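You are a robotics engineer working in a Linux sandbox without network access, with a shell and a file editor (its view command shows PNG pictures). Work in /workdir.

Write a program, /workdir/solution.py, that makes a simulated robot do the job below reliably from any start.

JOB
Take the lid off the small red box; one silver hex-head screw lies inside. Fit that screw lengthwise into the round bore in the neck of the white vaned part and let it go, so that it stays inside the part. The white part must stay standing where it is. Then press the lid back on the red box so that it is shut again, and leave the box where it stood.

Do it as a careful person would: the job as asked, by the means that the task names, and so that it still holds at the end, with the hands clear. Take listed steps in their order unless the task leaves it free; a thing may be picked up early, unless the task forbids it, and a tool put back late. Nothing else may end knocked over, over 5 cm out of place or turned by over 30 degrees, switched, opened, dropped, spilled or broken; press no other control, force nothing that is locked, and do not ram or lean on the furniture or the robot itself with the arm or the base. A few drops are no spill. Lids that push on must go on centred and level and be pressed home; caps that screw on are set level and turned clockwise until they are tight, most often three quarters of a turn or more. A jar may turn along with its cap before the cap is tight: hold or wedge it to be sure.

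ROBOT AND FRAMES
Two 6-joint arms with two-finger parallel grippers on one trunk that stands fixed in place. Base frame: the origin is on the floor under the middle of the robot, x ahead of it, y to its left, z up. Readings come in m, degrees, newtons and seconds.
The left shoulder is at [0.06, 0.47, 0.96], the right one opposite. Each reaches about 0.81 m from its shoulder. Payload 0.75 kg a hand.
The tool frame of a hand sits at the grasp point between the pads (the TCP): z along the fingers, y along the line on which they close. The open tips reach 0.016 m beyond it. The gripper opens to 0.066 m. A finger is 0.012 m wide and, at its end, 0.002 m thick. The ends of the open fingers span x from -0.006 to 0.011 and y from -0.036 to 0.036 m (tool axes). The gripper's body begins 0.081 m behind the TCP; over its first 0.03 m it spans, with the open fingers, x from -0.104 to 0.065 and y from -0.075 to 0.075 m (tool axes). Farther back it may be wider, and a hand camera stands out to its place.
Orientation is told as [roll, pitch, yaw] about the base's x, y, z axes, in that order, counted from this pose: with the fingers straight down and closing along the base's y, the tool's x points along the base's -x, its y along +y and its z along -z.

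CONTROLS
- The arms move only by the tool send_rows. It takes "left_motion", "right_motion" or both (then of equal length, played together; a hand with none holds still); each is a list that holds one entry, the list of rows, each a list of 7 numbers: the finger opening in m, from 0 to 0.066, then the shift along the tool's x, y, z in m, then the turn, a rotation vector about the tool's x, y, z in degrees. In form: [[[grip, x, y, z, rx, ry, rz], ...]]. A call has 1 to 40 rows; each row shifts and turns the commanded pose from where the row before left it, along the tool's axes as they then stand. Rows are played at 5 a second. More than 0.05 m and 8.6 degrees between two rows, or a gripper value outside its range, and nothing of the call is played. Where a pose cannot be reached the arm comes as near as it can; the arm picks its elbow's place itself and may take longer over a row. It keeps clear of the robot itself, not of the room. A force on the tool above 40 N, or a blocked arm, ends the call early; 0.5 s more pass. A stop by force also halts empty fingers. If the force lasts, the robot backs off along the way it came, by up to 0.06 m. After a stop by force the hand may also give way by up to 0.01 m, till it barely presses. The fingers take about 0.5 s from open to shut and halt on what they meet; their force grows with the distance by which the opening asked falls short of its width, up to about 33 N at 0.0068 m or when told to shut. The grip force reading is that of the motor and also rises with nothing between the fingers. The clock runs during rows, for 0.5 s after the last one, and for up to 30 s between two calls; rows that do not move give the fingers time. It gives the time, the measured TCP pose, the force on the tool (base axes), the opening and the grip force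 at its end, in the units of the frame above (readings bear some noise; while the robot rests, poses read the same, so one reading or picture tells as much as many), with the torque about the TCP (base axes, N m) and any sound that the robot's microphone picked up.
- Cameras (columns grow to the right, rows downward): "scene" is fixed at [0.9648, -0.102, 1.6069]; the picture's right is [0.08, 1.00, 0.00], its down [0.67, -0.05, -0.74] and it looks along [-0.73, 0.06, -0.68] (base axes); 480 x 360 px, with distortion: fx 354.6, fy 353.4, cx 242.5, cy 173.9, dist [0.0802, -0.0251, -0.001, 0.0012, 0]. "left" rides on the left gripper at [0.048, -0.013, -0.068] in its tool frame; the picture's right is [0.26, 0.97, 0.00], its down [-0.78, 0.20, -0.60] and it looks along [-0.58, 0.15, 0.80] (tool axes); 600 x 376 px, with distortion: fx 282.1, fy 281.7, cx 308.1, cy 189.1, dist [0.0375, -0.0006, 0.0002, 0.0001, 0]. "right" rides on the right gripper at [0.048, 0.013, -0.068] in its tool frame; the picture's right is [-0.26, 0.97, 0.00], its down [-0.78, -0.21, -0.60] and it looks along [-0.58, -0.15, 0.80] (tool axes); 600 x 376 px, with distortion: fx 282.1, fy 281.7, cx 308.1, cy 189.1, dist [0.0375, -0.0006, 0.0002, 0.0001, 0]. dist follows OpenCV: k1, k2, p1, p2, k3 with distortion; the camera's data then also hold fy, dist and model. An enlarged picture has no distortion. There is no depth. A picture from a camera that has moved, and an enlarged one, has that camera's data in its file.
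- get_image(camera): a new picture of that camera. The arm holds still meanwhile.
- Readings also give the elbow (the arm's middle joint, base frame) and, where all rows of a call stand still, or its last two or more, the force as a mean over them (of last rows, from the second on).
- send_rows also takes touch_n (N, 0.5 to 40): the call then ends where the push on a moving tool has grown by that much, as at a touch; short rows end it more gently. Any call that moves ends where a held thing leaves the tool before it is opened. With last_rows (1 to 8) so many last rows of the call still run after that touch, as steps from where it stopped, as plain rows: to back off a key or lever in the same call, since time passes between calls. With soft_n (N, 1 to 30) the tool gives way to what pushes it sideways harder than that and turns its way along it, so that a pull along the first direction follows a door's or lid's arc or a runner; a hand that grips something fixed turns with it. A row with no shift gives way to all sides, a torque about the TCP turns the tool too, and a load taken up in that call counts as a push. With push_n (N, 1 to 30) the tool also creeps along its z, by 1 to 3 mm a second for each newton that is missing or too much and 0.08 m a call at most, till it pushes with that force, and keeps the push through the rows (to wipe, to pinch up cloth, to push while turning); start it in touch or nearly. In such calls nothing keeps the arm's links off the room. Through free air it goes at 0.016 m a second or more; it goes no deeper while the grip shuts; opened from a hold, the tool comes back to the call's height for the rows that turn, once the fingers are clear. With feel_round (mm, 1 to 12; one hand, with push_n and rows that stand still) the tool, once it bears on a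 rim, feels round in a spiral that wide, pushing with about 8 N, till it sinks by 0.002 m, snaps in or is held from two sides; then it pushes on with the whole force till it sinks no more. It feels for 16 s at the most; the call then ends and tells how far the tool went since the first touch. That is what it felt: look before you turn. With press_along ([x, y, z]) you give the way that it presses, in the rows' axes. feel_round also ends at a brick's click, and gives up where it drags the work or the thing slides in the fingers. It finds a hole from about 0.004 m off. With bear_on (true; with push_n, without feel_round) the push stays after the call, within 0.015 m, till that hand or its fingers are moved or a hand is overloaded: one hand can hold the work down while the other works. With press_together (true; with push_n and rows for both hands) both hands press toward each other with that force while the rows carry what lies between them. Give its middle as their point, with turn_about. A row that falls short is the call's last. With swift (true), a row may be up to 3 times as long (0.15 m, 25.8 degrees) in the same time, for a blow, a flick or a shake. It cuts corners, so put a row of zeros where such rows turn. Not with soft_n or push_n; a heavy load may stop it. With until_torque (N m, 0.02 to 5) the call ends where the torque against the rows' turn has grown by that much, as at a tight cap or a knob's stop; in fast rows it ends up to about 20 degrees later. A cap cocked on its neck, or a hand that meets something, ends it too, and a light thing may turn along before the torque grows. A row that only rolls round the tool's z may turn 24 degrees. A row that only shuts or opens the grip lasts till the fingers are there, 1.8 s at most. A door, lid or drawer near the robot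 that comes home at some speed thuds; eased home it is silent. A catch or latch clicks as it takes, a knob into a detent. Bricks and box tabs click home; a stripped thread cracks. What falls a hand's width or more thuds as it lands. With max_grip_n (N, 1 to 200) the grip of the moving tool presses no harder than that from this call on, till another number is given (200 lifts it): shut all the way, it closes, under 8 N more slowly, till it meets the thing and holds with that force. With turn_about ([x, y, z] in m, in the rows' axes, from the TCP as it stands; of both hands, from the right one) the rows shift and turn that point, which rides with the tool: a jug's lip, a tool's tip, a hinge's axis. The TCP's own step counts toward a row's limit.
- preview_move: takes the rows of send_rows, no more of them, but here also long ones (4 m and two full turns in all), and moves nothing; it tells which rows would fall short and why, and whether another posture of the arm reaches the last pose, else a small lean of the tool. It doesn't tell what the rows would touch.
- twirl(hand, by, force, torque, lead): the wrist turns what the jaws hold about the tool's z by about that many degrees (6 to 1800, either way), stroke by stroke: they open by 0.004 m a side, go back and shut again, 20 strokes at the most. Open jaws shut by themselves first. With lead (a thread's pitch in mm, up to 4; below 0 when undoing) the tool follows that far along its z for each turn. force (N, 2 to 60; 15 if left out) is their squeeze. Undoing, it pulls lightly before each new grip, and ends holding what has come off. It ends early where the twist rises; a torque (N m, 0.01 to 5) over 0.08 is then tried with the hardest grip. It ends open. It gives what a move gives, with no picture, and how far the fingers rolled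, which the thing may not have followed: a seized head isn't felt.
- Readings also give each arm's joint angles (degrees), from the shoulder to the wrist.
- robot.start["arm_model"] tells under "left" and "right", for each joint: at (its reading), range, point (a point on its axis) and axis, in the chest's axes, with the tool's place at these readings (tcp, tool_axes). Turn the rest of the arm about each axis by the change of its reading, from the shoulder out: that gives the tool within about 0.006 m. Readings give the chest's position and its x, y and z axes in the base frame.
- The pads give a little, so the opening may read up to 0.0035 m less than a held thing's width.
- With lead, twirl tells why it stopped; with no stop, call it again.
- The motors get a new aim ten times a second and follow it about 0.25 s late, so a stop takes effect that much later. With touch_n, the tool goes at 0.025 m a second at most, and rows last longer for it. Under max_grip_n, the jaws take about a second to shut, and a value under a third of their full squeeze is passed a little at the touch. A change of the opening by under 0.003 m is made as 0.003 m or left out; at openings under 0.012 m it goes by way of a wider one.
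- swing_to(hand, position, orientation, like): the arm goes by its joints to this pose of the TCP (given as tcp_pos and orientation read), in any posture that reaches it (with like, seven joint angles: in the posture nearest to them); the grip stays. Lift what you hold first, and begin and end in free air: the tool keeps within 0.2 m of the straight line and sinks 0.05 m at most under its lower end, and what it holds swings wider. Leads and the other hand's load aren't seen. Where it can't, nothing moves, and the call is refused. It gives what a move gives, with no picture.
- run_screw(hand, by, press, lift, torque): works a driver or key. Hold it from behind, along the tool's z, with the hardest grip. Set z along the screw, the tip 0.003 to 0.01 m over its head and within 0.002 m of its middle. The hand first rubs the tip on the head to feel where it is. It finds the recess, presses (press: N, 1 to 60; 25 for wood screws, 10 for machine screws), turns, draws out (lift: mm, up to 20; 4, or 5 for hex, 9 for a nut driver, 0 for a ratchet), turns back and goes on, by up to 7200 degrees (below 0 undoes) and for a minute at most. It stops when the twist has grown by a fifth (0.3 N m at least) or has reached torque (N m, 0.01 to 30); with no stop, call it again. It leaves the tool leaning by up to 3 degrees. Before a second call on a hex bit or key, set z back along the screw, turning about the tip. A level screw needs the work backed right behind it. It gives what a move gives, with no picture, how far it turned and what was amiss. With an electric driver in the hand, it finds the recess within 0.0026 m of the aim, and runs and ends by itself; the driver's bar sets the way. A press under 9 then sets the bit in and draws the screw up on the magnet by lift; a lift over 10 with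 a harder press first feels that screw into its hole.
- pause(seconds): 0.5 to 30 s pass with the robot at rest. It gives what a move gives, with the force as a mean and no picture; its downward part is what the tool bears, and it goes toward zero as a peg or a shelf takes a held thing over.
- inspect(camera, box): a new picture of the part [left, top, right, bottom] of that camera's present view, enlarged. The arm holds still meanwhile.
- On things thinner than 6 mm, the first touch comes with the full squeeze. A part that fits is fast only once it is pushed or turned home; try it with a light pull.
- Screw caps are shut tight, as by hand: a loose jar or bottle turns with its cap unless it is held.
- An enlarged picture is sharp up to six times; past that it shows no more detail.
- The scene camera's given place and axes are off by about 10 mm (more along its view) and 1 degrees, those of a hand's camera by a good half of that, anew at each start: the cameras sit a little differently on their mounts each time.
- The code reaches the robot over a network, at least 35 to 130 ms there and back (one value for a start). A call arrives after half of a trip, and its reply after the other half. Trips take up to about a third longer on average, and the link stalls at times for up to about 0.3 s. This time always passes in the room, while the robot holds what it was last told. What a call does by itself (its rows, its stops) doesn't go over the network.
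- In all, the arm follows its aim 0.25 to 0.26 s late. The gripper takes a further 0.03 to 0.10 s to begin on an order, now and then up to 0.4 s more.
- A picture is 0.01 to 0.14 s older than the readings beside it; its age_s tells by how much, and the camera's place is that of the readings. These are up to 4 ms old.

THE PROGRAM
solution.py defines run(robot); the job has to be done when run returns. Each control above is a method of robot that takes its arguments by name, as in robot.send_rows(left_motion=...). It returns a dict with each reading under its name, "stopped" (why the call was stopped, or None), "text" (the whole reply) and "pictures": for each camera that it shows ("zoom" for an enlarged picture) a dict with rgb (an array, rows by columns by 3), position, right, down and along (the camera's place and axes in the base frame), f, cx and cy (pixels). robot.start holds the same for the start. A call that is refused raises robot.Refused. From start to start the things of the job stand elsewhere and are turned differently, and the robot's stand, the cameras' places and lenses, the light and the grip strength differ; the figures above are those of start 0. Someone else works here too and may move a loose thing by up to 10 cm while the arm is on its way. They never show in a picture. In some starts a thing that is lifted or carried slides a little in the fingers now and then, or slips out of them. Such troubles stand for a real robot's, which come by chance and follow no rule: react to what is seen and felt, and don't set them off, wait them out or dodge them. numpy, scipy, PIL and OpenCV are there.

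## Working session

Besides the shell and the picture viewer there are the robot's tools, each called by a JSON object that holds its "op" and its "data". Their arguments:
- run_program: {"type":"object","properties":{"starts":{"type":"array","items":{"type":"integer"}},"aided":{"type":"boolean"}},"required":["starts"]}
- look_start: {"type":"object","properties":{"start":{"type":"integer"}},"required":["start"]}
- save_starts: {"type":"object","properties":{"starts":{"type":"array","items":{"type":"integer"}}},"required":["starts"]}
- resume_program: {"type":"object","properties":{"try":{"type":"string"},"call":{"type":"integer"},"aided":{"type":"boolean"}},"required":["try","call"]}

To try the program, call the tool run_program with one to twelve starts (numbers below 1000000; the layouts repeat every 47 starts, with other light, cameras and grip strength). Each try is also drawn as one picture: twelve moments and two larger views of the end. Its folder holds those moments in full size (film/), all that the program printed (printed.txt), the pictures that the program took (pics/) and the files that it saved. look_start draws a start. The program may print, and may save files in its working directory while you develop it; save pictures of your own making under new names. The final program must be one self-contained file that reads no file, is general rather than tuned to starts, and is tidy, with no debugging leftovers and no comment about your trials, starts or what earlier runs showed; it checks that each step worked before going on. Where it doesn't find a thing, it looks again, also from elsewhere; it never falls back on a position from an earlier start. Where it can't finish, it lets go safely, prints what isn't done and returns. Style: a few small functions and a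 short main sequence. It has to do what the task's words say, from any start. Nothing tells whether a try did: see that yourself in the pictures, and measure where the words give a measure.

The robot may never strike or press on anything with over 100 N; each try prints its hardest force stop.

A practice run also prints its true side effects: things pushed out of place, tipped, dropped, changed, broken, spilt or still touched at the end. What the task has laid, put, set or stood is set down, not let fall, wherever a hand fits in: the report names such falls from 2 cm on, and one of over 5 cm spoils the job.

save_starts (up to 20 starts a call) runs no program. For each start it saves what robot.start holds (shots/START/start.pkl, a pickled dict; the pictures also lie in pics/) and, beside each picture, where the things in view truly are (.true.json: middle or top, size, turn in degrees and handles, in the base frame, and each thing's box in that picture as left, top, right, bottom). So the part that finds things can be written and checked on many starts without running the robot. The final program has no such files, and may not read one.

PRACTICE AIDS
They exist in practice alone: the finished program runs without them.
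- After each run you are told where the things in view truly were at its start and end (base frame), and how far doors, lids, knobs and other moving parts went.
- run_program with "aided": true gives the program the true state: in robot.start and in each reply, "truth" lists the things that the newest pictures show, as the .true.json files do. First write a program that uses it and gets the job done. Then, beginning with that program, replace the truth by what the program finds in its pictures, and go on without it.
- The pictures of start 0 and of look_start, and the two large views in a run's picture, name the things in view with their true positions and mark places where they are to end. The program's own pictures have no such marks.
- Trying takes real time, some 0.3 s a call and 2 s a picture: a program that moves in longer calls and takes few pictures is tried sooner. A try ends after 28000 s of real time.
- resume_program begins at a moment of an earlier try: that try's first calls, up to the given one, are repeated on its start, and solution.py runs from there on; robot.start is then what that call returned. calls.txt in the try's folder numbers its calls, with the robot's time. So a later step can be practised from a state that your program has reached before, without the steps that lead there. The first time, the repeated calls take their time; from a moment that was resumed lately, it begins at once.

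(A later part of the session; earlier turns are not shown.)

View /workdir/dev/scenes1.png

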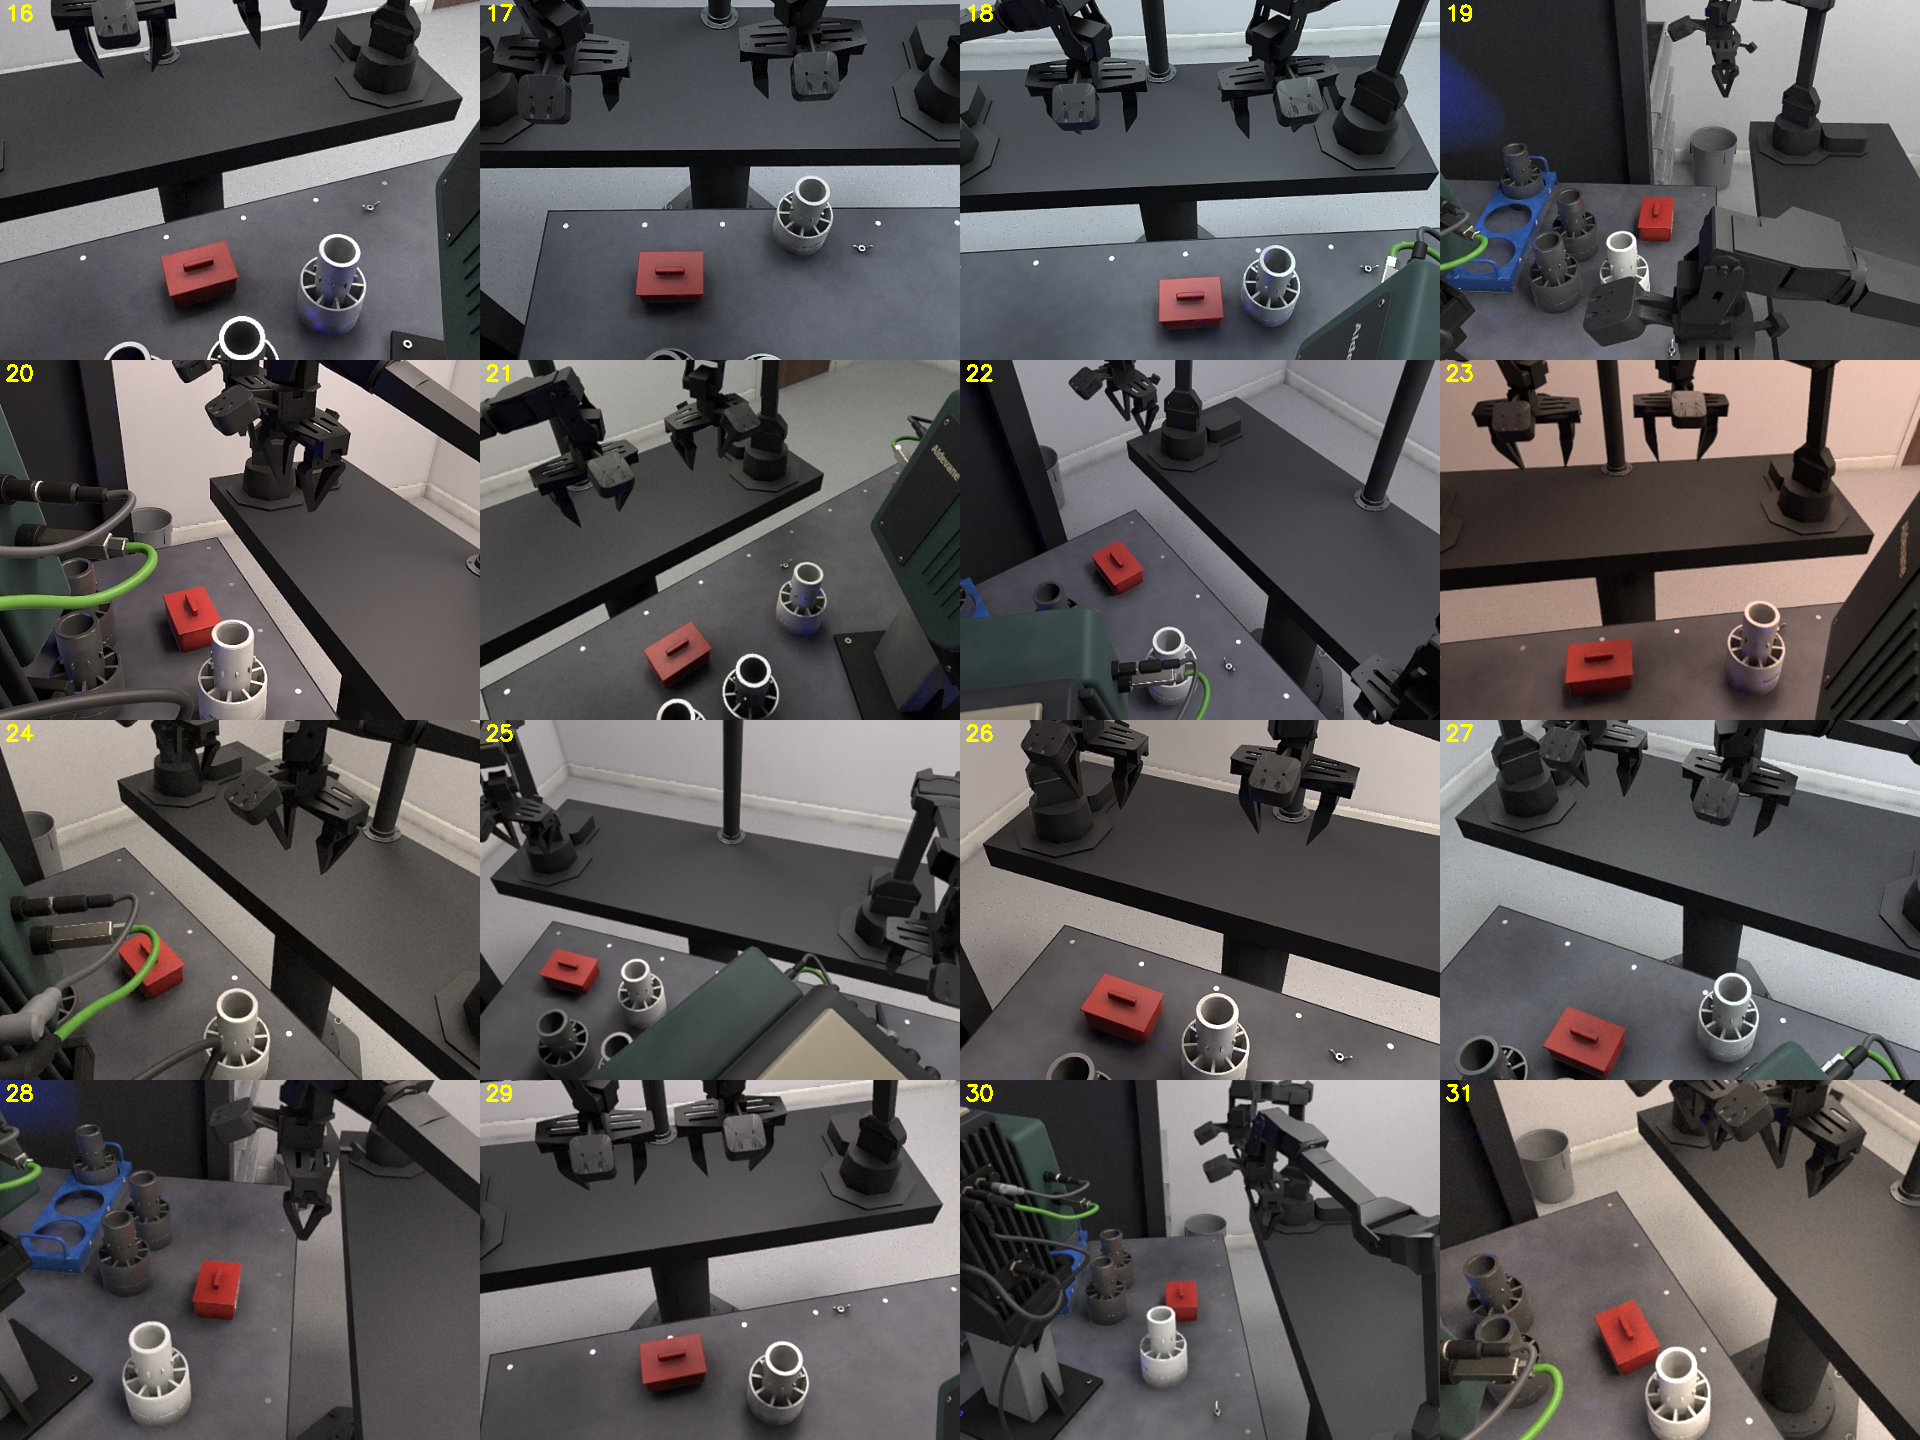

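```bash
cd /workdir; python3 -c "
import cv2,numpy as np
ims=[]
for s in [1,4,12,17,18,27]:
    for c in ['left','right']:
        im=cv2.imread(f'shots/{s}/pics/000_{c}.png'); cv2.putText(im,f'{s}{c}',(5,20),0,0.7,(0,255,255),2); ims.append(im)
cv2.imwrite(f'dev/hands.png',np.vstack([np.hstack(ims[3*r:3*r+3]) for r in range(4)]))
"
```

```text
(no output)
```

View /workdir/dev/hands.png

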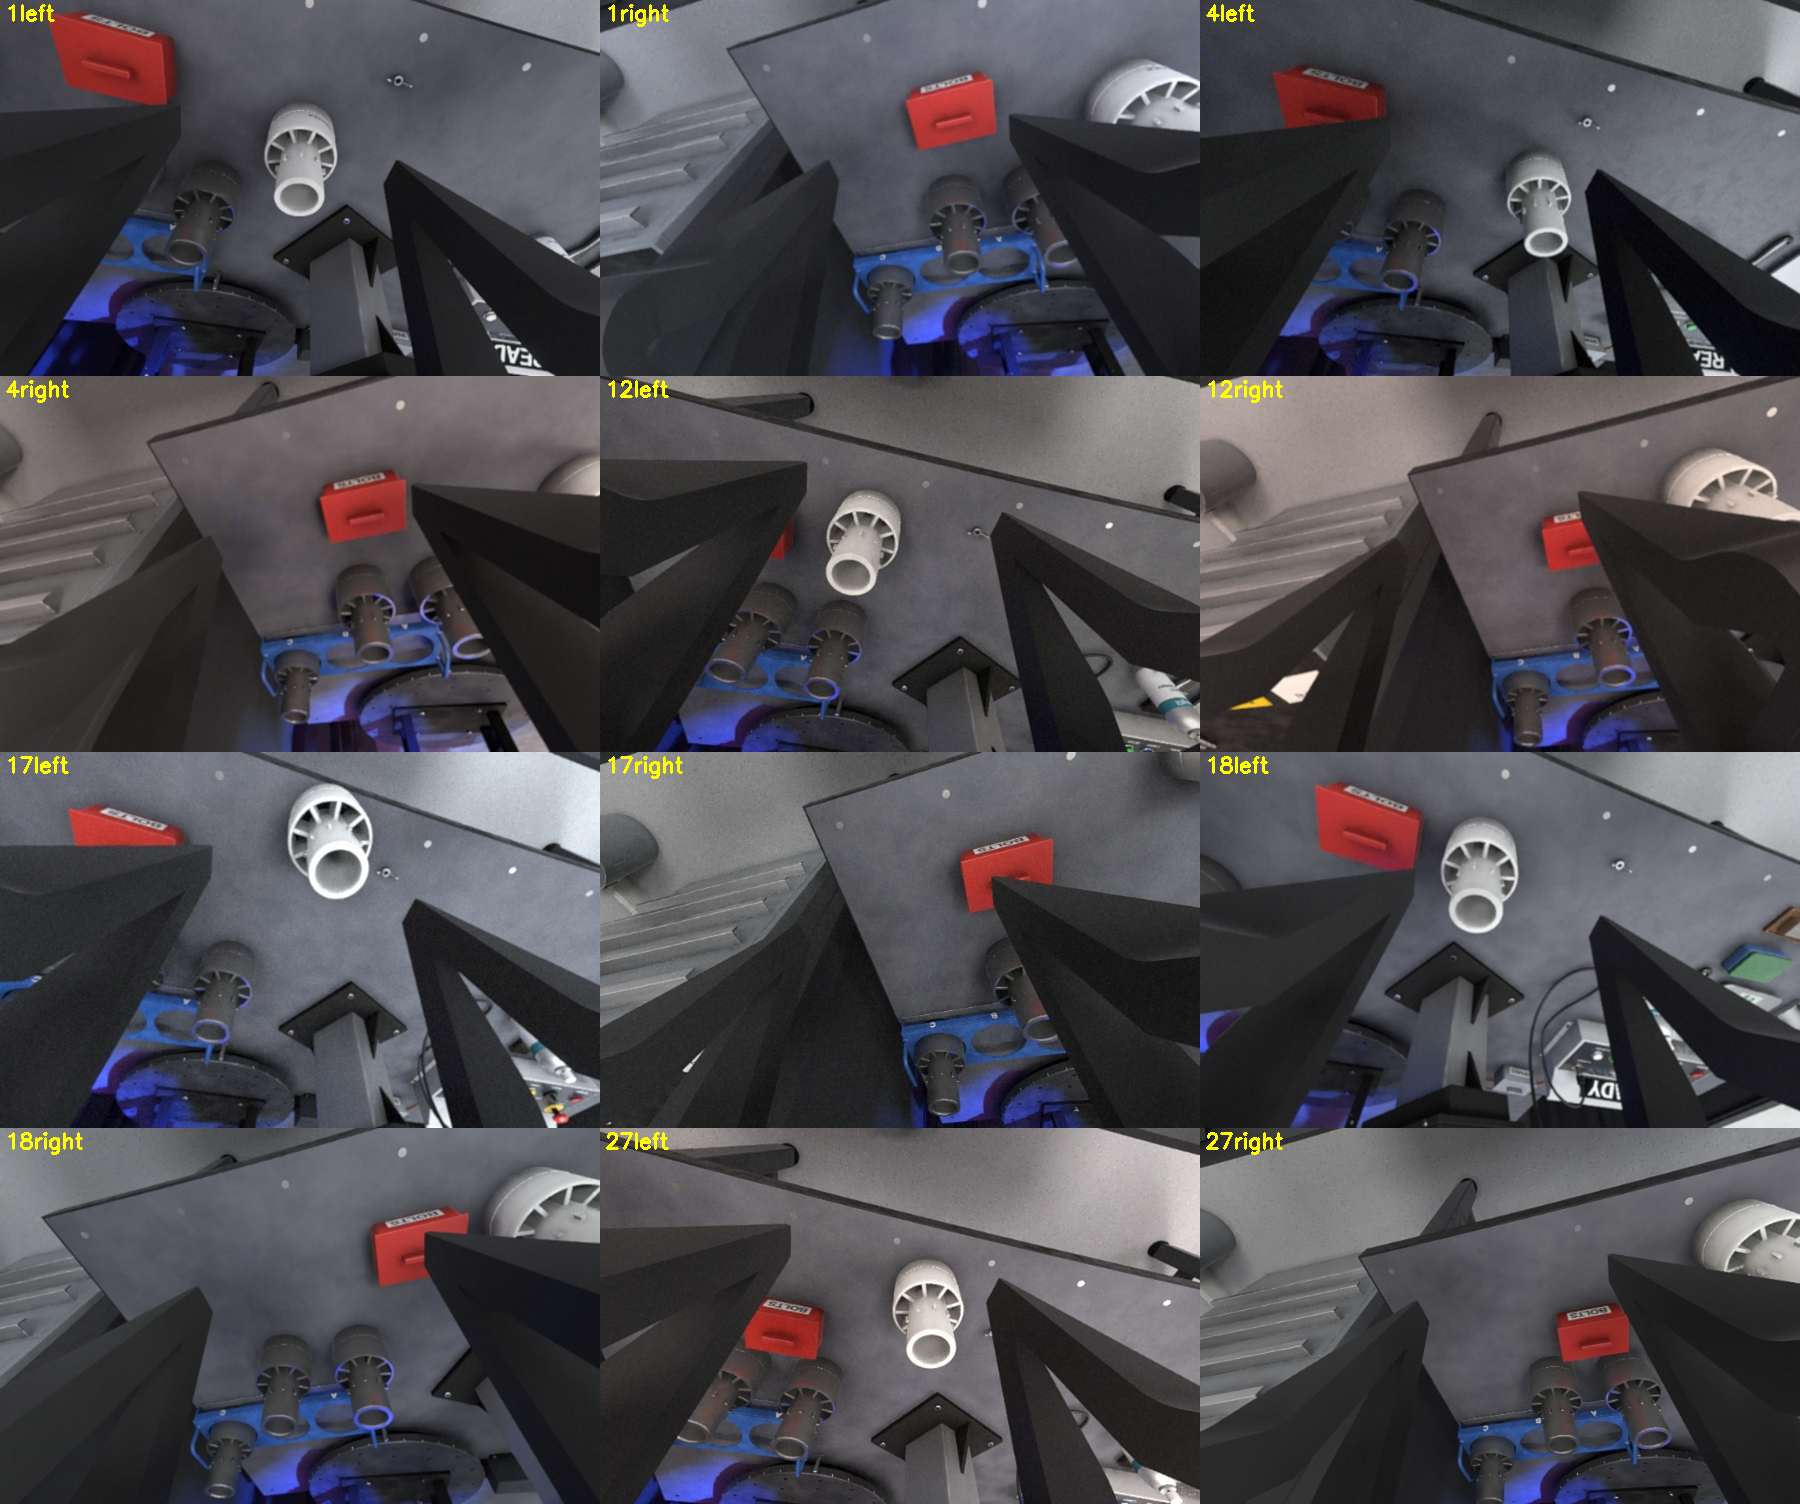

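```bash
cd /workdir; cat > dev/lib0.py <<'EOF'
import numpy as np, pickle, cv2
from scipy.spatial.transform import Rotation as Rot
R0=np.diag([-1.,1,-1])
def rpy(r,p,y): return Rot.from_euler('xyz',[r,p,y],degrees=True).as_matrix()@R0
LOG=[]
class Arm:
    def __init__(s,robot,name):
        s.robot,s.name=robot,name; s.read(robot.start); s.grip=s.width; s.cp,s.cR=s.p.copy(),s.R.copy()
    def read(s,r):
        n=s.name; s.last=r; LOG.append(r)
        s.p=np.array(r[n+'_tcp_pos']); s.R=rpy(*r[n+'_orientation']); s.width=r[n+'_width']; s.f=np.array(r[n+'_contact_force'])
    def say(s,tag):
        r=s.last;n=s.name
        print(tag,'t',r['time_s'],'p',s.p,'o',r[n+'_orientation'],'f',s.f,'w',s.width,'g',r[n+'_grip_force'],'q',r[n+'_joint angles'],'stop',r['stopped'],'cmd-p',np.round(s.cp-s.p,4), list(r.get('pictures',{})))
    def rows(s,rows,**k):
        r=s.robot.send_rows(**{s.name+'_motion':[[[float(x) for x in row] for row in rows]]},**k); s.read(r); return r
    def go(s,p,R=None,grip=None,step=0.03,turn=7,tail=0,**k):
        R=s.cR if R is None else R
        if grip is not None: s.grip=grip
        p=np.array(p,float); rv=Rot.from_matrix(s.cR.T@R).as_rotvec()
        n=int(max(1,np.ceil(np.linalg.norm(p-s.cp)/step),np.ceil(np.degrees(np.linalg.norm(rv))/turn)))
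        rows=[[s.grip,*((s.cR@Rot.from_rotvec(rv*i/n).as_matrix()).T@(p-s.cp)/n),*np.degrees(rv/n)] for i in range(n)]+[[s.grip,0,0,0,0,0,0]]*tail
        s.cp,s.cR=p,R
        return s.rows(rows,**k)
    def pic(s):
        r=s.robot.get_image(camera=s.name); LOG.append(r); return r
def truth(r,name):
    t=r['truth']
    if isinstance(t,dict): t=t['things']
    return [x for x in t if x['name']==name]
def dump():
    pickle.dump(LOG,open('log.pkl','wb'))
EOF
cat > dev/e1.py <<'EOF'
def run(robot):
    print(robot.start['truth'])
    a=Arm(robot,'right'); a.say('start')
    c=np.array(truth(robot.start,'parts box lid')[0]['centre'])
    r=a.go(c+[0,0,0.2],rpy(0,0,90)); a.say('above'); print(r['text']); print(r.keys())
    for i in range(3):
        a.rows([[0.066,0,0,0,0,0,0]]); a.say('zero')
    r=a.pic(); print(r['text'],r.keys())
    a.go(c+[0,0,0.1]); a.say('above'); a.pic()
    a.go(c+[0,0,0.05]); a.say('above'); a.pic()
    r=robot.inspect(camera='right',box=[150,0,450,188]); LOG.append(r); print(r['text'],{k:(v if k!='rgb' else v.shape) for k,v in r['pictures']['zoom'].items()})
    a.go(c+[0,0,0.05],grip=0.03,tail=2); a.say('grip'); a.pic()
    a.go(c+[0,0,0.05],grip=0.0,tail=2); a.say('grip'); a.pic()
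    a.go(c+[0,0,0.05],grip=0.04,tail=2); a.say('grip')
    a.go(c+[0,0,-0.0],step=0.005,touch_n=4); a.say('down'); print(a.last['text']); a.pic()
    a.rows([[0.04,0,0,0,0,0,0]]); a.say('zero')
    a.rows([[0.04,0,0,-0.004,0,0,0]]); a.say('up')
    a.rows([[0.0,0,0,0,0,0,0]]); a.say('shut'); a.pic()
    for i in range(8):
        r=a.rows([[0.0,0,0,-0.004,0,0,0]]*2); a.say('lift'); print(r['text'][-200:])
    r=a.pic(); print(r['truth'])
    r=robot.get_image(camera='scene'); print(r['truth'])
    a.rows([[0.0,0,0,-0.01,0,0,0]]*3+[[0.0,0.02,0,0,0,0,0]]*6); a.say('aside')
    r=a.pic(); print(r['truth'])
    r=robot.get_image(camera='scene'); print(r['truth'])
    dump()
EOF
cat dev/lib0.py dev/e1.py > solution.py
```

```text
(no output)
```

{"op": "run_program", "data": {"starts": [1], "aided": true}}

```text
start 1: the program ran to its end; ended at 28 s after 34 calls; force stops 0; side effects: red box was pushed out of place; red box/cap is still touched; picture: runs/004_start1/film.png
truly, at the start (base frame, m): parts box middle [0.38, -0.11, 0.802], turned -90.0 degrees; calibration master middle [0.433, 0.131, 0.86], turned 160.0 degrees; parts box lid middle [0.38, -0.11, 0.835], turned -90.0 degrees; wing nut middle [0.32, 0.24, 0.79], turned -90.0 degrees; swirler casting middle [0.56, -0.135, 0.86], turned 170.0 degrees; swirler casting middle [0.57, 0.005, 0.86], turned -170.0 degrees
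truly, at the end (base frame, m): parts box middle [0.38, -0.231, 0.892], turned -89.0 degrees; calibration master middle [0.433, 0.131, 0.86], turned 160.0 degrees; parts box lid middle [0.38, -0.231, 0.925], turned -89.0 degrees; swirler casting middle [0.56, -0.135, 0.86], turned 170.0 degrees; swirler casting middle [0.57, 0.005, 0.86], turned -170.0 degrees; wing nut middle [0.32, 0.24, 0.79], turned -90.0 degrees; swirler casting middle [0.735, -0.308, 0.864], turned 180.0 degrees; blue component rack middle [0.735, -0.185, 0.83], turned -90.0 degrees
.0088 g 26.2 q [37.0, 12.0, 0.0, 98.3, 0.6, 70.0, -53.1] stop None cmd-p [ 0.0009  0.1173 -0.1019] []
[{'name': 'parts box', 'centre': [0.381, -0.231, 0.892], 'size': [0.11, 0.075, 0.045], 'yaw': -89.0, 'tilt': 1, 'foot_top_z': [0.869, 0.915]}, {'name': 'calibration master', 'centre': [0.433, 0.131, 0.86], 'size': [0.1, 0.1, 0.16], 'yaw': 160.0, 'tilt': 0, 'foot_top_z': [0.78, 0.94]}, {'name': 'parts box lid', 'centre': [0.381, -0.231, 0.925], 'size': [0.114, 0.079, 0.02], 'yaw': -89.0, 'tilt': 1, 'foot_top_z': [0.914, 0.935]}, {'name': 'swirler casting', 'centre': [0.56, -0.135, 0.86], 'size': [0.1, 0.1, 0.16], 'yaw': 170.0, 'tilt': 0, 'foot_top_z': [0.78, 0.94]}, {'name': 'swirler casting', 'centre': [0.57, 0.005, 0.86], 'size': [0.1, 0.1, 0.16], 'yaw': -170.0, 'tilt': 0, 'foot_top_z': [0.78, 0.94]}, {'name': 'wing nut', 'centre': [0.32, 0.24, 0.79], 'size': [0.038, 0.012, 0.019], 'yaw': -90.0, 'tilt': 0, 'foot_top_z': [0.78, 0.799]}, {'name': 'swirler casting', 'centre': [0.735, -0.308, 0.864], 'size': [0.1, 0.1, 0.16], 'yaw': 180.0, 'tilt': 0, 'foot_top_z': [0.784, 0.944]}, {'name': 'blue component rack', 'centre': [0.735, -0.185, 0.83], 'size': [0.38, 0.132, 0.1], 'yaw': -90.0, 'tilt': 0, 'foot_top_z': [0.78, 0.88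], 'handles': [[0.735, 0.001, 0.875], [0.735, -0.371, 0.875]]}]
[{'name': 'parts box', 'centre': [0.38, -0.231, 0.892], 'size': [0.11, 0.075, 0.045], 'yaw': -89.0, 'tilt': 1, 'foot_top_z': [0.869, 0.915]}, {'name': 'calibration master', 'centre': [0.433, 0.131, 0.86], 'size': [0.1, 0.1, 0.16], 'yaw': 160.0, 'tilt': 0, 'foot_top_z': [0.78, 0.94]}, {'name': 'parts box lid', 'centre': [0.38, -0.231, 0.925], 'size': [0.114, 0.079, 0.02], 'yaw': -89.0, 'tilt': 1, 'foot_top_z': [0.914, 0.935]}, {'name': 'swirler casting', 'centre': [0.56, -0.135, 0.86], 'size': [0.1, 0.1, 0.16], 'yaw': 170.0, 'tilt': 0, 'foot_top_z': [0.78, 0.94]}, {'name': 'swirler casting', 'centre': [0.57, 0.005, 0.86], 'size': [0.1, 0.1, 0.16], 'yaw': -170.0, 'tilt': 0, 'foot_top_z': [0.78, 0.94]}, {'name': 'wing nut', 'centre': [0.32, 0.24, 0.79], 'size': [0.038, 0.012, 0.019], 'yaw': -90.0, 'tilt': 0, 'foot_top_z': [0.78, 0.799]}, {'name': 'swirler casting', 'centre': [0.735, -0.308, 0.864], 'size': [0.1, 0.1, 0.16], 'yaw': 180.0, 'tilt': 0, 'foot_top_z': [0.784, 0.944]}, {'name': 'blue component rack', 'centre': [0.735, -0.185, 0.83], 'size': [0.38, 0.132, 0.1], 'yaw': -90.0, 'tilt': 0, 'foot_top_z': [0.78, 0.88], 'handles': [[0.735, 0.001, 0.875], [0.735, -0.371, 0.875]]}]
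```

```bash
cd /workdir/runs/004_start1; ls . pics film; grep -v "^\[{" printed.txt | cut -c1-330 | grep -v "^\(left\|right\)_\|^chest"
```

```text
.:
calls.txt
film
film.png
log.pkl
pics
printed.txt
solution.py

film:
00_0s.png
01_5s.png
02_5s.png
03_11s.png
04_16s.png
05_16s.png
06_22s.png
07_22s.png
08_26s.png
09_28s.png
10_28s.png
11_28s.png

pics:
000_left.json
000_left.png
000_right.json
000_right.png
000_scene.json
000_scene.png
006_right.json
006_right.png
008_right.json
008_right.png
010_right.json
010_right.png
011_zoom.json
011_zoom.png
013_right.json
013_right.png
016_right.json
016_right.png
019_right.json
019_right.png
024_right.json
024_right.png
034_right.json
034_right.png
035_scene.json
035_scene.png
037_right.json
037_right.png
038_scene.json
038_scene.png
start t 0.0 p [ 0.2572 -0.1337  1.1266] o [-0.5, 0.4, 0.1] f [-0.4  0.3  0.3] w 0.066 g 0.2 q [59.6, 8.3, 0.0, 66.6, 0.1, 105.7, 59.5] stop None cmd-p [0. 0. 0.] ['scene', 'right', 'left']
above t 3.2 p [ 0.3768 -0.1118  1.0368] o [0.3, 0.1, 89.7] f [-12.7 -13.3  -6. ] w 0.066 g 0.1 q [48.5, 24.9, 0.0, 59.5, 0.1, 95.9, -41.3] stop None cmd-p [ 0.0032  0.0018 -0.0018] []
time_s: 3.2
right joints allow a turn about the tool's z of: [210.0, -130.0]
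dict_keys(['stopped', 'text', 'time_s', 'left_tcp_pos', 'left_orientation', 'left_contact_force', 'left_wrist_torque', 'left_width', 'left_grip_force', 'left_joint angles', 'left_elbow', 'right_tcp_pos', 'right_orientation', 'right_contact_force', 'right_wrist_torque', 'right_width', 'right_grip_force', 'right_joint angles', 'ri
zero t 3.9 p [ 0.3772 -0.1116  1.0368] o [0.2, 0.0, 89.8] f [-11.7 -12.4  -6.1] w 0.066 g 0.0 q [48.4, 24.9, 0.0, 59.4, 0.1, 95.9, -41.4] stop None cmd-p [ 0.0028  0.0016 -0.0018] []
zero t 4.7 p [ 0.3773 -0.1116  1.0369] o [0.2, 0.0, 89.8] f [-11.2 -12.3  -5.2] w 0.066 g 0.1 q [48.4, 24.9, 0.0, 59.4, 0.1, 95.9, -41.4] stop None cmd-p [ 0.0027  0.0016 -0.0019] []
zero t 5.5 p [ 0.3773 -0.1115  1.0372] o [0.2, 0.0, 89.8] f [-10.3 -11.3  -5.1] w 0.066 g 0.1 q [48.4, 24.9, 0.0, 59.3, 0.1, 95.9, -41.4] stop None cmd-p [ 0.0027  0.0015 -0.0022] []
taken dict_keys(['stopped', 'text', 'taken', 'truth', 'pictures'])
above t 7.0 p [ 0.3795 -0.1083  0.941 ] o [-0.2, -0.5, 89.9] f [1.5 2.3 5.5] w 0.066 g 0.0 q [48.5, 26.5, 0.0, 75.2, 0.1, 77.7, -41.5] stop None cmd-p [ 0.0005 -0.0017 -0.006 ] []
above t 8.0 p [ 0.379  -0.1081  0.8914] o [-0.3, -0.6, 89.9] f [2.  2.4 5.2] w 0.066 g 0.1 q [48.6, 29.1, 0.0, 80.7, 0.2, 69.6, -41.5] stop None cmd-p [ 0.001  -0.0019 -0.0064] []
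2.02 times; it has an f, cx and cy of its own {'position': array([ 0.3658, -0.1567,  0.9594]), 'right': array([-0.9666,  0.2564, -0.0033]), 'down': array([0.2019, 0.7693, 0.6061]), 'along': array([ 0.158 ,  0.5852, -0.7954]), 'f': 570.0, 'cx': 315.8, 'cy': 377.2, 'age_s': 0.106, 'rgb': (377, 600, 3)}
grip t 9.5 p [ 0.3792 -0.1083  0.8899] o [-0.3, -0.7, 89.9] f [0.7 2.8 5.2] w 0.0299 g 0.1 q [48.5, 29.2, 0.0, 80.9, 0.2, 69.2, -41.5] stop None cmd-p [ 0.0008 -0.0017 -0.0049] []
grip t 10.9 p [ 0.3794 -0.1087  0.8893] o [-0.3, -0.5, 89.9] f [-2.1 -3.5  3.2] w 0.0 g 20.6 q [48.5, 29.3, 0.0, 80.9, 0.1, 69.2, -41.5] stop None cmd-p [ 0.0006 -0.0013 -0.0043] []
grip t 12.3 p [ 0.3791 -0.1087  0.8889] o [-0.2, -0.5, 89.9] f [3.  2.4 4.6] w 0.0401 g 0.1 q [48.5, 29.3, 0.0, 81.0, 0.2, 69.2, -41.5] stop None cmd-p [ 0.0009 -0.0013 -0.0039] []
down t 15.3 p [ 0.3812 -0.1061  0.8482] o [-0.5, -0.8, 89.9] f [-4.1 -4.3 -1.1] w 0.0398 g 0.0 q [48.5, 32.8, 0.0, 83.3, 0.2, 63.0, -41.5] stop stopped in row 11 (right hand): the force on the tool changed by as much as was asked; the commanded pose now lies on the row's line, as far along as the tool got cmd-p [-0.0012 -0.0039 
time_s: 15.3
right joints allow a turn about the tool's z of: [210.0, -130.0]
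stopped in row 11 (right hand): the force on the tool changed by as much as was asked; the commanded pose now lies on the row's line, as far along as the tool got
zero t 16.1 p [ 0.3811 -0.1061  0.8483] o [-0.5, -0.8, 89.9] f [-2.8 -3.6 -1.7] w 0.0401 g 0.0 q [48.5, 32.8, 0.0, 83.3, 0.2, 63.1, -41.5] stop None cmd-p [-0.0011 -0.0039 -0.0133] []
up t 16.9 p [ 0.3802 -0.1075  0.8484] o [-0.2, -0.5, 89.9] f [-2.3 -4.3 -2.2] w 0.0401 g 0.0 q [48.5, 32.8, 0.0, 83.2, 0.2, 63.5, -41.5] stop None cmd-p [-0.0002 -0.0025 -0.0134] []
shut t 17.9 p [ 0.3802 -0.1074  0.8486] o [-0.2, -0.5, 89.9] f [-2.8 -2.8 -0.6] w 0.0092 g 26.3 q [48.5, 32.8, 0.0, 83.2, 0.2, 63.6, -41.5] stop None cmd-p [-0.0002 -0.0026 -0.0136] []
lift t 18.9 p [ 0.3785 -0.1094  0.8492] o [0.4, 0.1, 89.8] f [-3.6 -2.4 -4.5] w 0.0088 g 26.2 q [48.5, 32.8, 0.0, 83.1, 0.2, 64.5, -41.5] stop None cmd-p [ 0.0015 -0.0006 -0.0142] []
ight_elbow: [0.201, -0.311, 1.18]
right joints allow a turn about the tool's z of: [210.0, -130.0]
lift t 19.8 p [ 0.3771 -0.111   0.8522] o [0.9, 0.6, 89.8] f [ 1.4 -0.1 -9.2] w 0.0088 g 25.3 q [48.4, 32.6, 0.0, 82.8, 0.2, 65.7, -41.5] stop None cmd-p [ 0.0029  0.001  -0.0172] []
ht_elbow: [0.2011, -0.311, 1.181]
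right joints allow a turn about the tool's z of: [210.0, -130.0]
lift t 20.8 p [ 0.3772 -0.1111  0.8598] o [0.9, 0.6, 89.8] f [  0.5   0.  -10. ] w 0.0088 g 25.8 q [48.4, 32.0, 0.0, 82.3, 0.2, 66.8, -41.5] stop None cmd-p [ 0.0028  0.0011 -0.0248] []
t_elbow: [0.199, -0.3131, 1.1831]
right joints allow a turn about the tool's z of: [210.0, -130.0]
lift t 21.8 p [ 0.3782 -0.11    0.8674] o [0.8, 0.6, 89.8] f [-0.5  1.4 -9.4] w 0.0088 g 26.8 q [48.4, 31.6, 0.0, 81.5, 0.2, 68.0, -41.5] stop None cmd-p [ 0.0018  0.     -0.0324] []
t_elbow: [0.1978, -0.3151, 1.184]
right joints allow a turn about the tool's z of: [210.0, -130.0]
lift t 22.7 p [ 0.3787 -0.1097  0.8763] o [0.9, 0.6, 89.8] f [ 0.2  0.2 -9.7] w 0.0088 g 25.8 q [48.4, 31.0, 0.0, 80.6, 0.2, 69.5, -41.5] stop None cmd-p [ 0.0013 -0.0003 -0.0413] []
ght_elbow: [0.196, -0.316, 1.186]
right joints allow a turn about the tool's z of: [210.0, -130.0]
lift t 23.7 p [ 0.3784 -0.1097  0.8839] o [0.9, 0.6, 89.8] f [ 0.3  0.9 -9.5] w 0.0088 g 25.8 q [48.4, 30.5, 0.0, 80.0, 0.2, 70.6, -41.5] stop None cmd-p [ 0.0016 -0.0003 -0.0489] []
ht_elbow: [0.1951, -0.318, 1.188]
right joints allow a turn about the tool's z of: [210.0, -130.0]
lift t 24.6 p [ 0.3788 -0.1098  0.8914] o [0.8, 0.6, 89.8] f [ 0.6 -0.1 -9.5] w 0.0088 g 25.6 q [48.4, 30.0, 0.0, 79.3, 0.2, 71.8, -41.5] stop None cmd-p [ 0.0012 -0.0002 -0.0564] []
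_elbow: [0.1939, -0.3191, 1.1899]
right joints allow a turn about the tool's z of: [210.0, -130.0]
lift t 25.6 p [ 0.3786 -0.1098  0.9002] o [0.8, 0.6, 89.8] f [ 0.6  0.7 -8.5] w 0.0088 g 26.3 q [48.4, 29.4, 0.0, 78.6, 0.2, 73.1, -41.5] stop None cmd-p [ 0.0014 -0.0002 -0.0652] []
t_elbow: [0.1921, -0.321, 1.1921]
right joints allow a turn about the tool's z of: [210.0, -130.0]
aside t 28.1 p [ 0.3791 -0.2273  0.9369] o [0.6, -0.3, 89.8] f [12.4  9.2 -0.6] w 0.0088 g 26.2 q [37.0, 12.0, 0.0, 98.3, 0.6, 70.0, -53.1] stop None cmd-p [ 0.0009  0.1173 -0.1019] []
```

View /workdir/runs/004_start1/film.png

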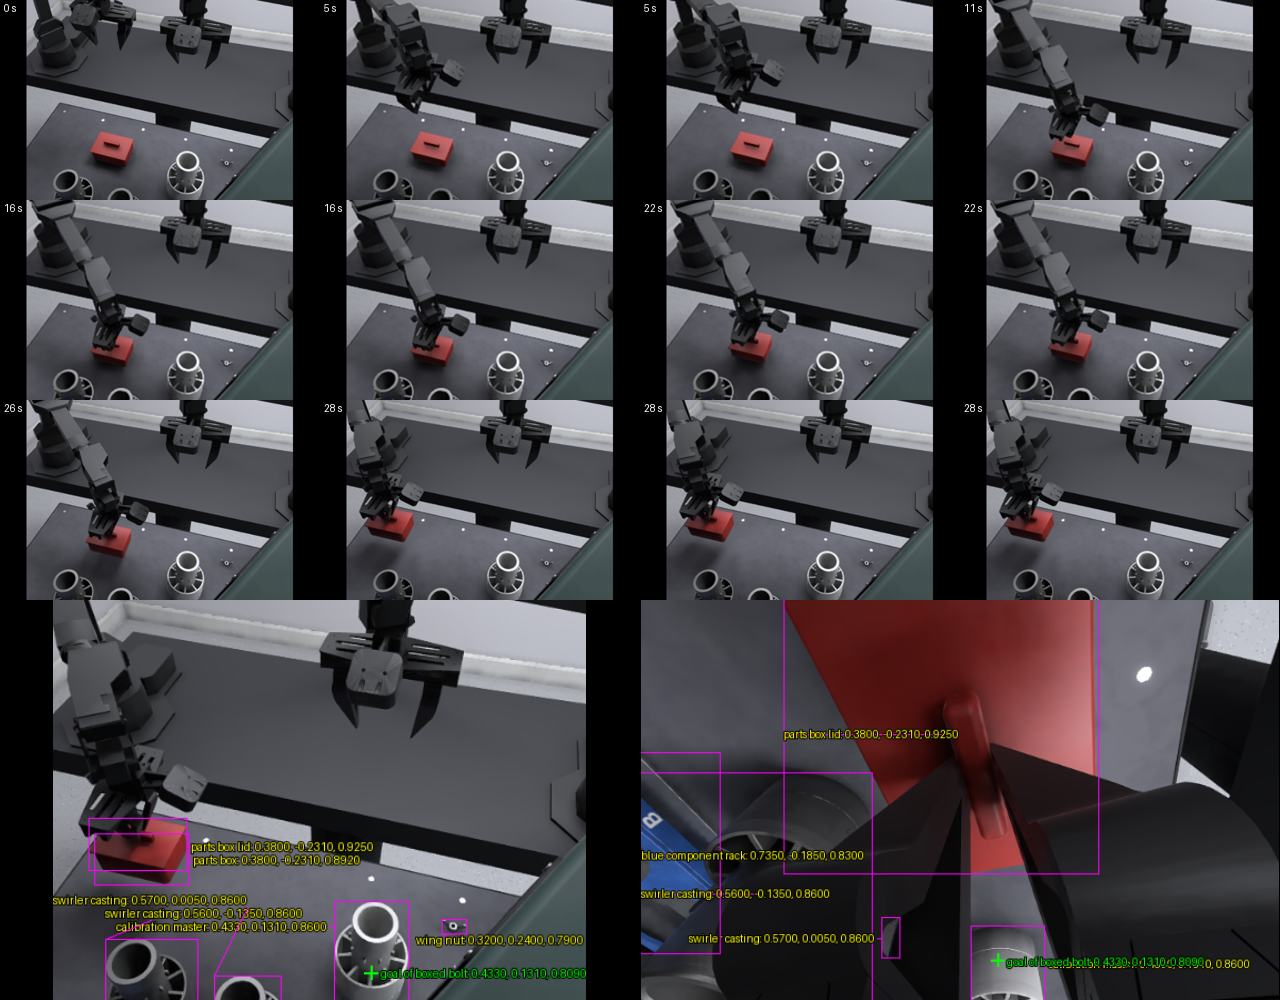

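```bash
cd /workdir/runs/004_start1; python3 -c "
import cv2,numpy as np
ims=[cv2.imread(f'pics/{n}.png')[:376] for n in ['006_right','008_right','010_right','011_zoom','013_right','016_right','019_right','024_right','034_right']]
cv2.imwrite('../../dev/v.png',np.vstack([np.hstack(ims[3*r:3*r+3]) for r in range(3)]))
"; grep -m3 -A22 "^time_s: 15.3" printed.txt | cut -c1-400 | tail -8; cat calls.txt | head -20 | cut -c1-200
```

```text
right_joint angles: [48.5, 32.8, 0.0, 83.3, 0.2, 63.0, -41.5]
right_elbow: [0.201, -0.311, 1.18]
right joints allow a turn about the tool's z of: [210.0, -130.0]
chest position: [0.0001, 0.0, 0.9601]
chest axes: [[1.0, 0.0, 0.0], [0.0, 1.0, 0.0], [0.0, 0.0, 1.0]]
stopped in row 11 (right hand): the force on the tool changed by as much as was asked; the commanded pose now lies on the row's line, as far along as the tool got
zero t 16.1 p [ 0.3811 -0.1061  0.8483] o [-0.5, -0.8, 89.9] f [-2.8 -3.6 -1.7] w 0.0401 g 0.0 q [48.5, 32.8, 0.0, 83.3, 0.2, 63.1, -41.5] stop None cmd-p [-0.0011 -0.0039 -0.0133] []
up t 16.9 p [ 0.3802 -0.1075  0.8484] o [-0.2, -0.5, 89.9] f [-2.3 -4.3 -2.2] w 0.0401 g 0.0 q [48.5, 32.8, 0.0, 83.2, 0.2, 63.5, -41.5] stop None cmd-p [-0.0002 -0.0025 -0.0134] []
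1 3.2 s send_rows
2 3.9 s send_rows
3 4.7 s send_rows
4 5.5 s send_rows
5 5.5 s get_image
6 7.0 s send_rows
7 7.0 s get_image
8 8.0 s send_rows
9 8.1 s get_image
10 8.1 s inspect
11 9.5 s send_rows
12 9.6 s get_image
13 10.9 s send_rows
14 11.0 s get_image
15 12.3 s send_rows
16 15.3 s send_rows
17 15.3 s get_image
18 16.1 s send_rows
19 16.9 s send_rows
20 17.9 s send_rows
```

View /workdir/dev/v.png

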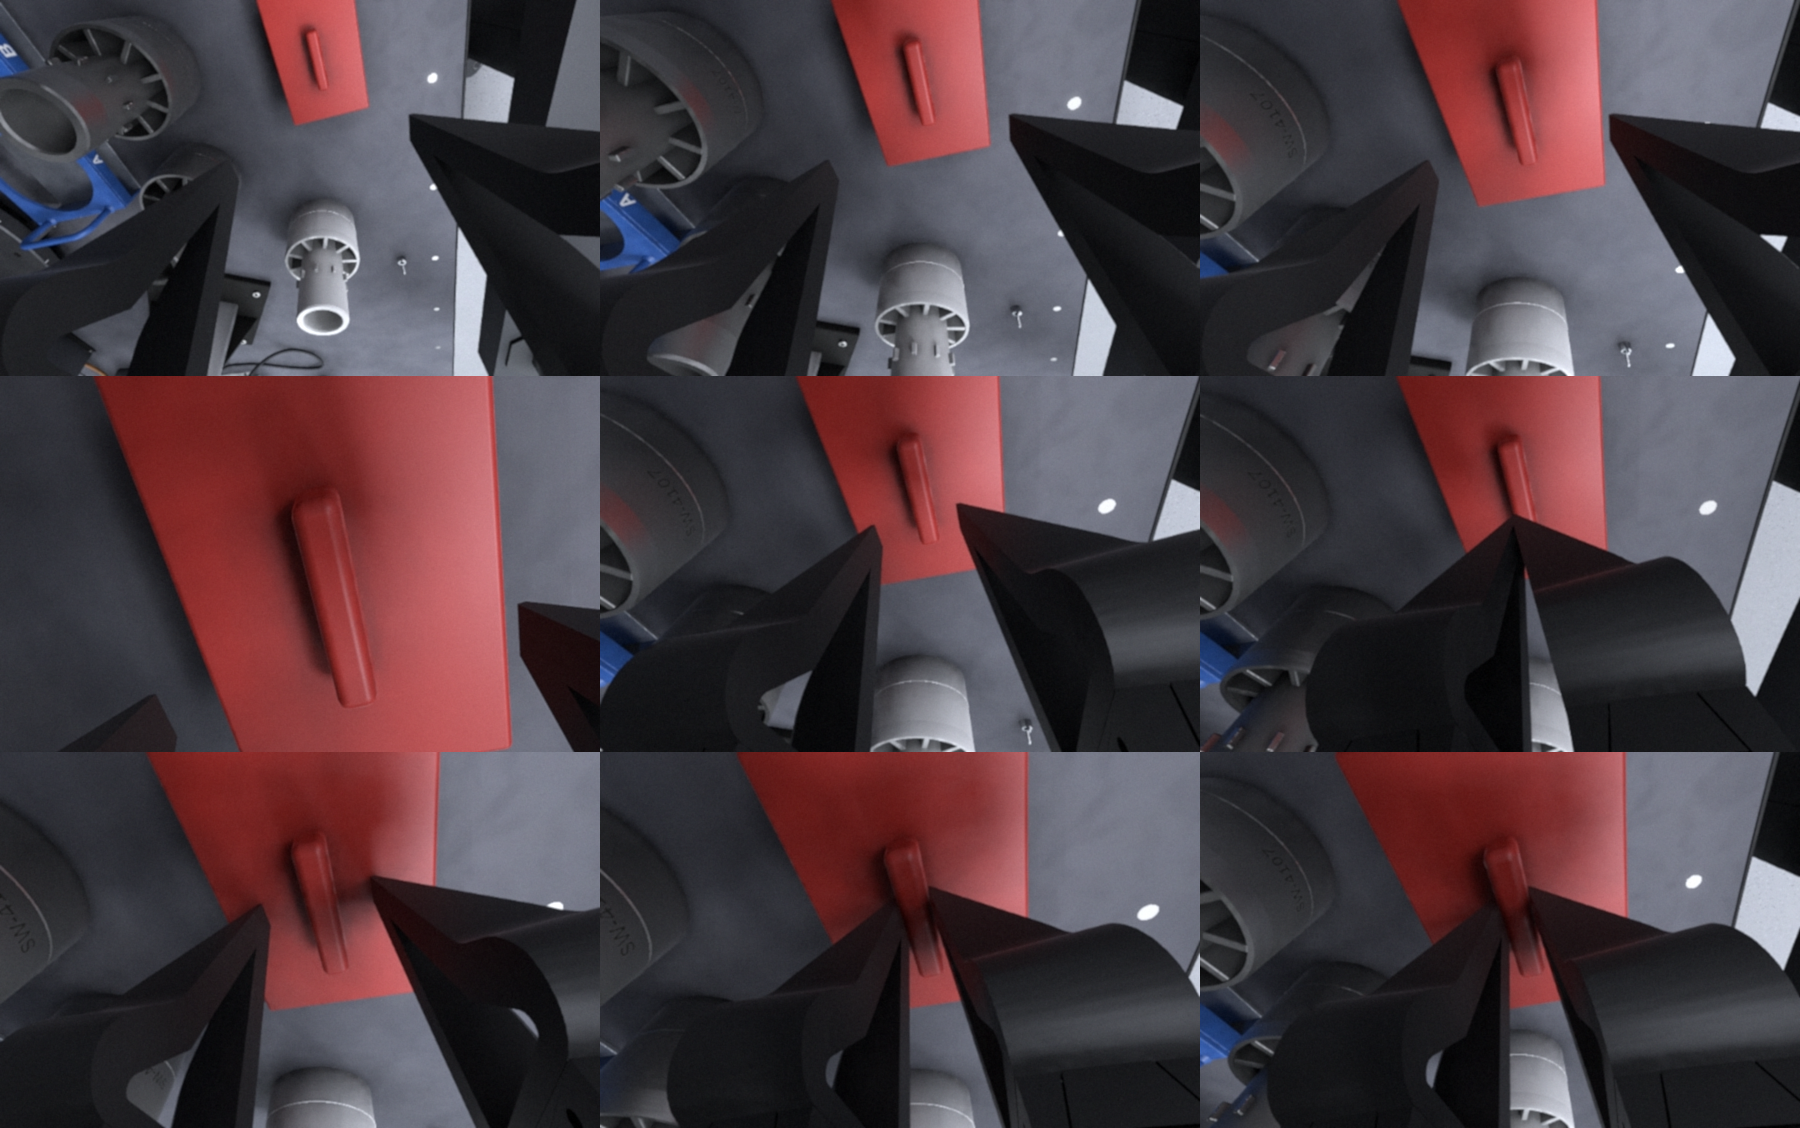

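```bash
cd /workdir; python3 - <<'EOF'
s=open('dev/lib0.py').read()
s=s.replace("""        print(tag,'t',r['time_s'],'p',s.p,'o',r[n+'_orientation'],'f',s.f,'w',s.width,'g',r[n+'_grip_force'],'q',r[n+'_joint angles'],'stop',r['stopped'],'cmd-p',np.round(s.cp-s.p,4), list(r.get('pictures',{})))""",
"""        print(tag,n[0],'t',r['time_s'],'p',s.p,'o',r[n+'_orientation'],'f',s.f,'w',s.width,'g',r[n+'_grip_force'],'c-p',np.round((s.cp-s.p)*1e3,1),'|',extra(r))""")
s=s.replace("""s.read(r); return r
    def go""","""s.read(r)
        for row in rows:
            s.cp=s.cp+s.cR@np.array(row[1:4]); s.cR=s.cR@Rot.from_rotvec(row[4:7],degrees=True).as_matrix()
        if r['stopped']: s.cp,s.cR=s.p.copy(),s.R.copy()
        return r
    def go""")
s=s.replace("        s.cp,s.cR=p,R\n","")
s+='''
def extra(r):
    return ' / '.join(l for l in r['text'].split('\\n') if not l.startswith(('left_','right_','chest','time_s','left joints','right joints')))[:230]
def where(robot,cam='scene'):
    r=robot.get_image(camera=cam); LOG.append(r)
    print('   TRUE',[(x['name'][6:],x['centre'],x['yaw'],x['tilt']) for x in r['truth'] if x['name'] in('parts box','parts box lid','boxed bolt')])
    return r
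'''
open('dev/lib0.py','w').write(s)
EOF
cat > dev/e2.py <<'EOF'
def run(robot):
    a=Arm(robot,'right'); b=Arm(robot,'left')
    c=np.array(truth(robot.start,'parts box lid')[0]['centre'])
    a.go([0.33,-0.3,1.1]); 
    corner=np.array([c[0]-0.0375,c[1]+0.055,0.805])
    Rb=rpy(0,-50,-45); d=np.array([0.707,-0.707,0])
    tip=corner+d*0.022
    tcp=tip-Rb[:,2]*0.016
    b.go(tcp-d*0.06+[0,0,0.15],Rb); b.say('pre'); b.pic()
    b.go(tcp-d*0.06); b.say('pre'); b.pic()
    b.go(tcp,step=0.01); b.say('at'); b.pic(); where(robot)
    for g in [0.05,0.044,0.04,0.036,0.03]:
        b.go(b.cp,grip=g,tail=2); b.say('close'); where(robot,'left')
    b.go(b.cp+[0,0,0.02],step=0.005); b.say('lift'); where(robot); b.pic()
    dump()
EOF
cat dev/lib0.py dev/e2.py > solution.py
```

```text
(no output)
```

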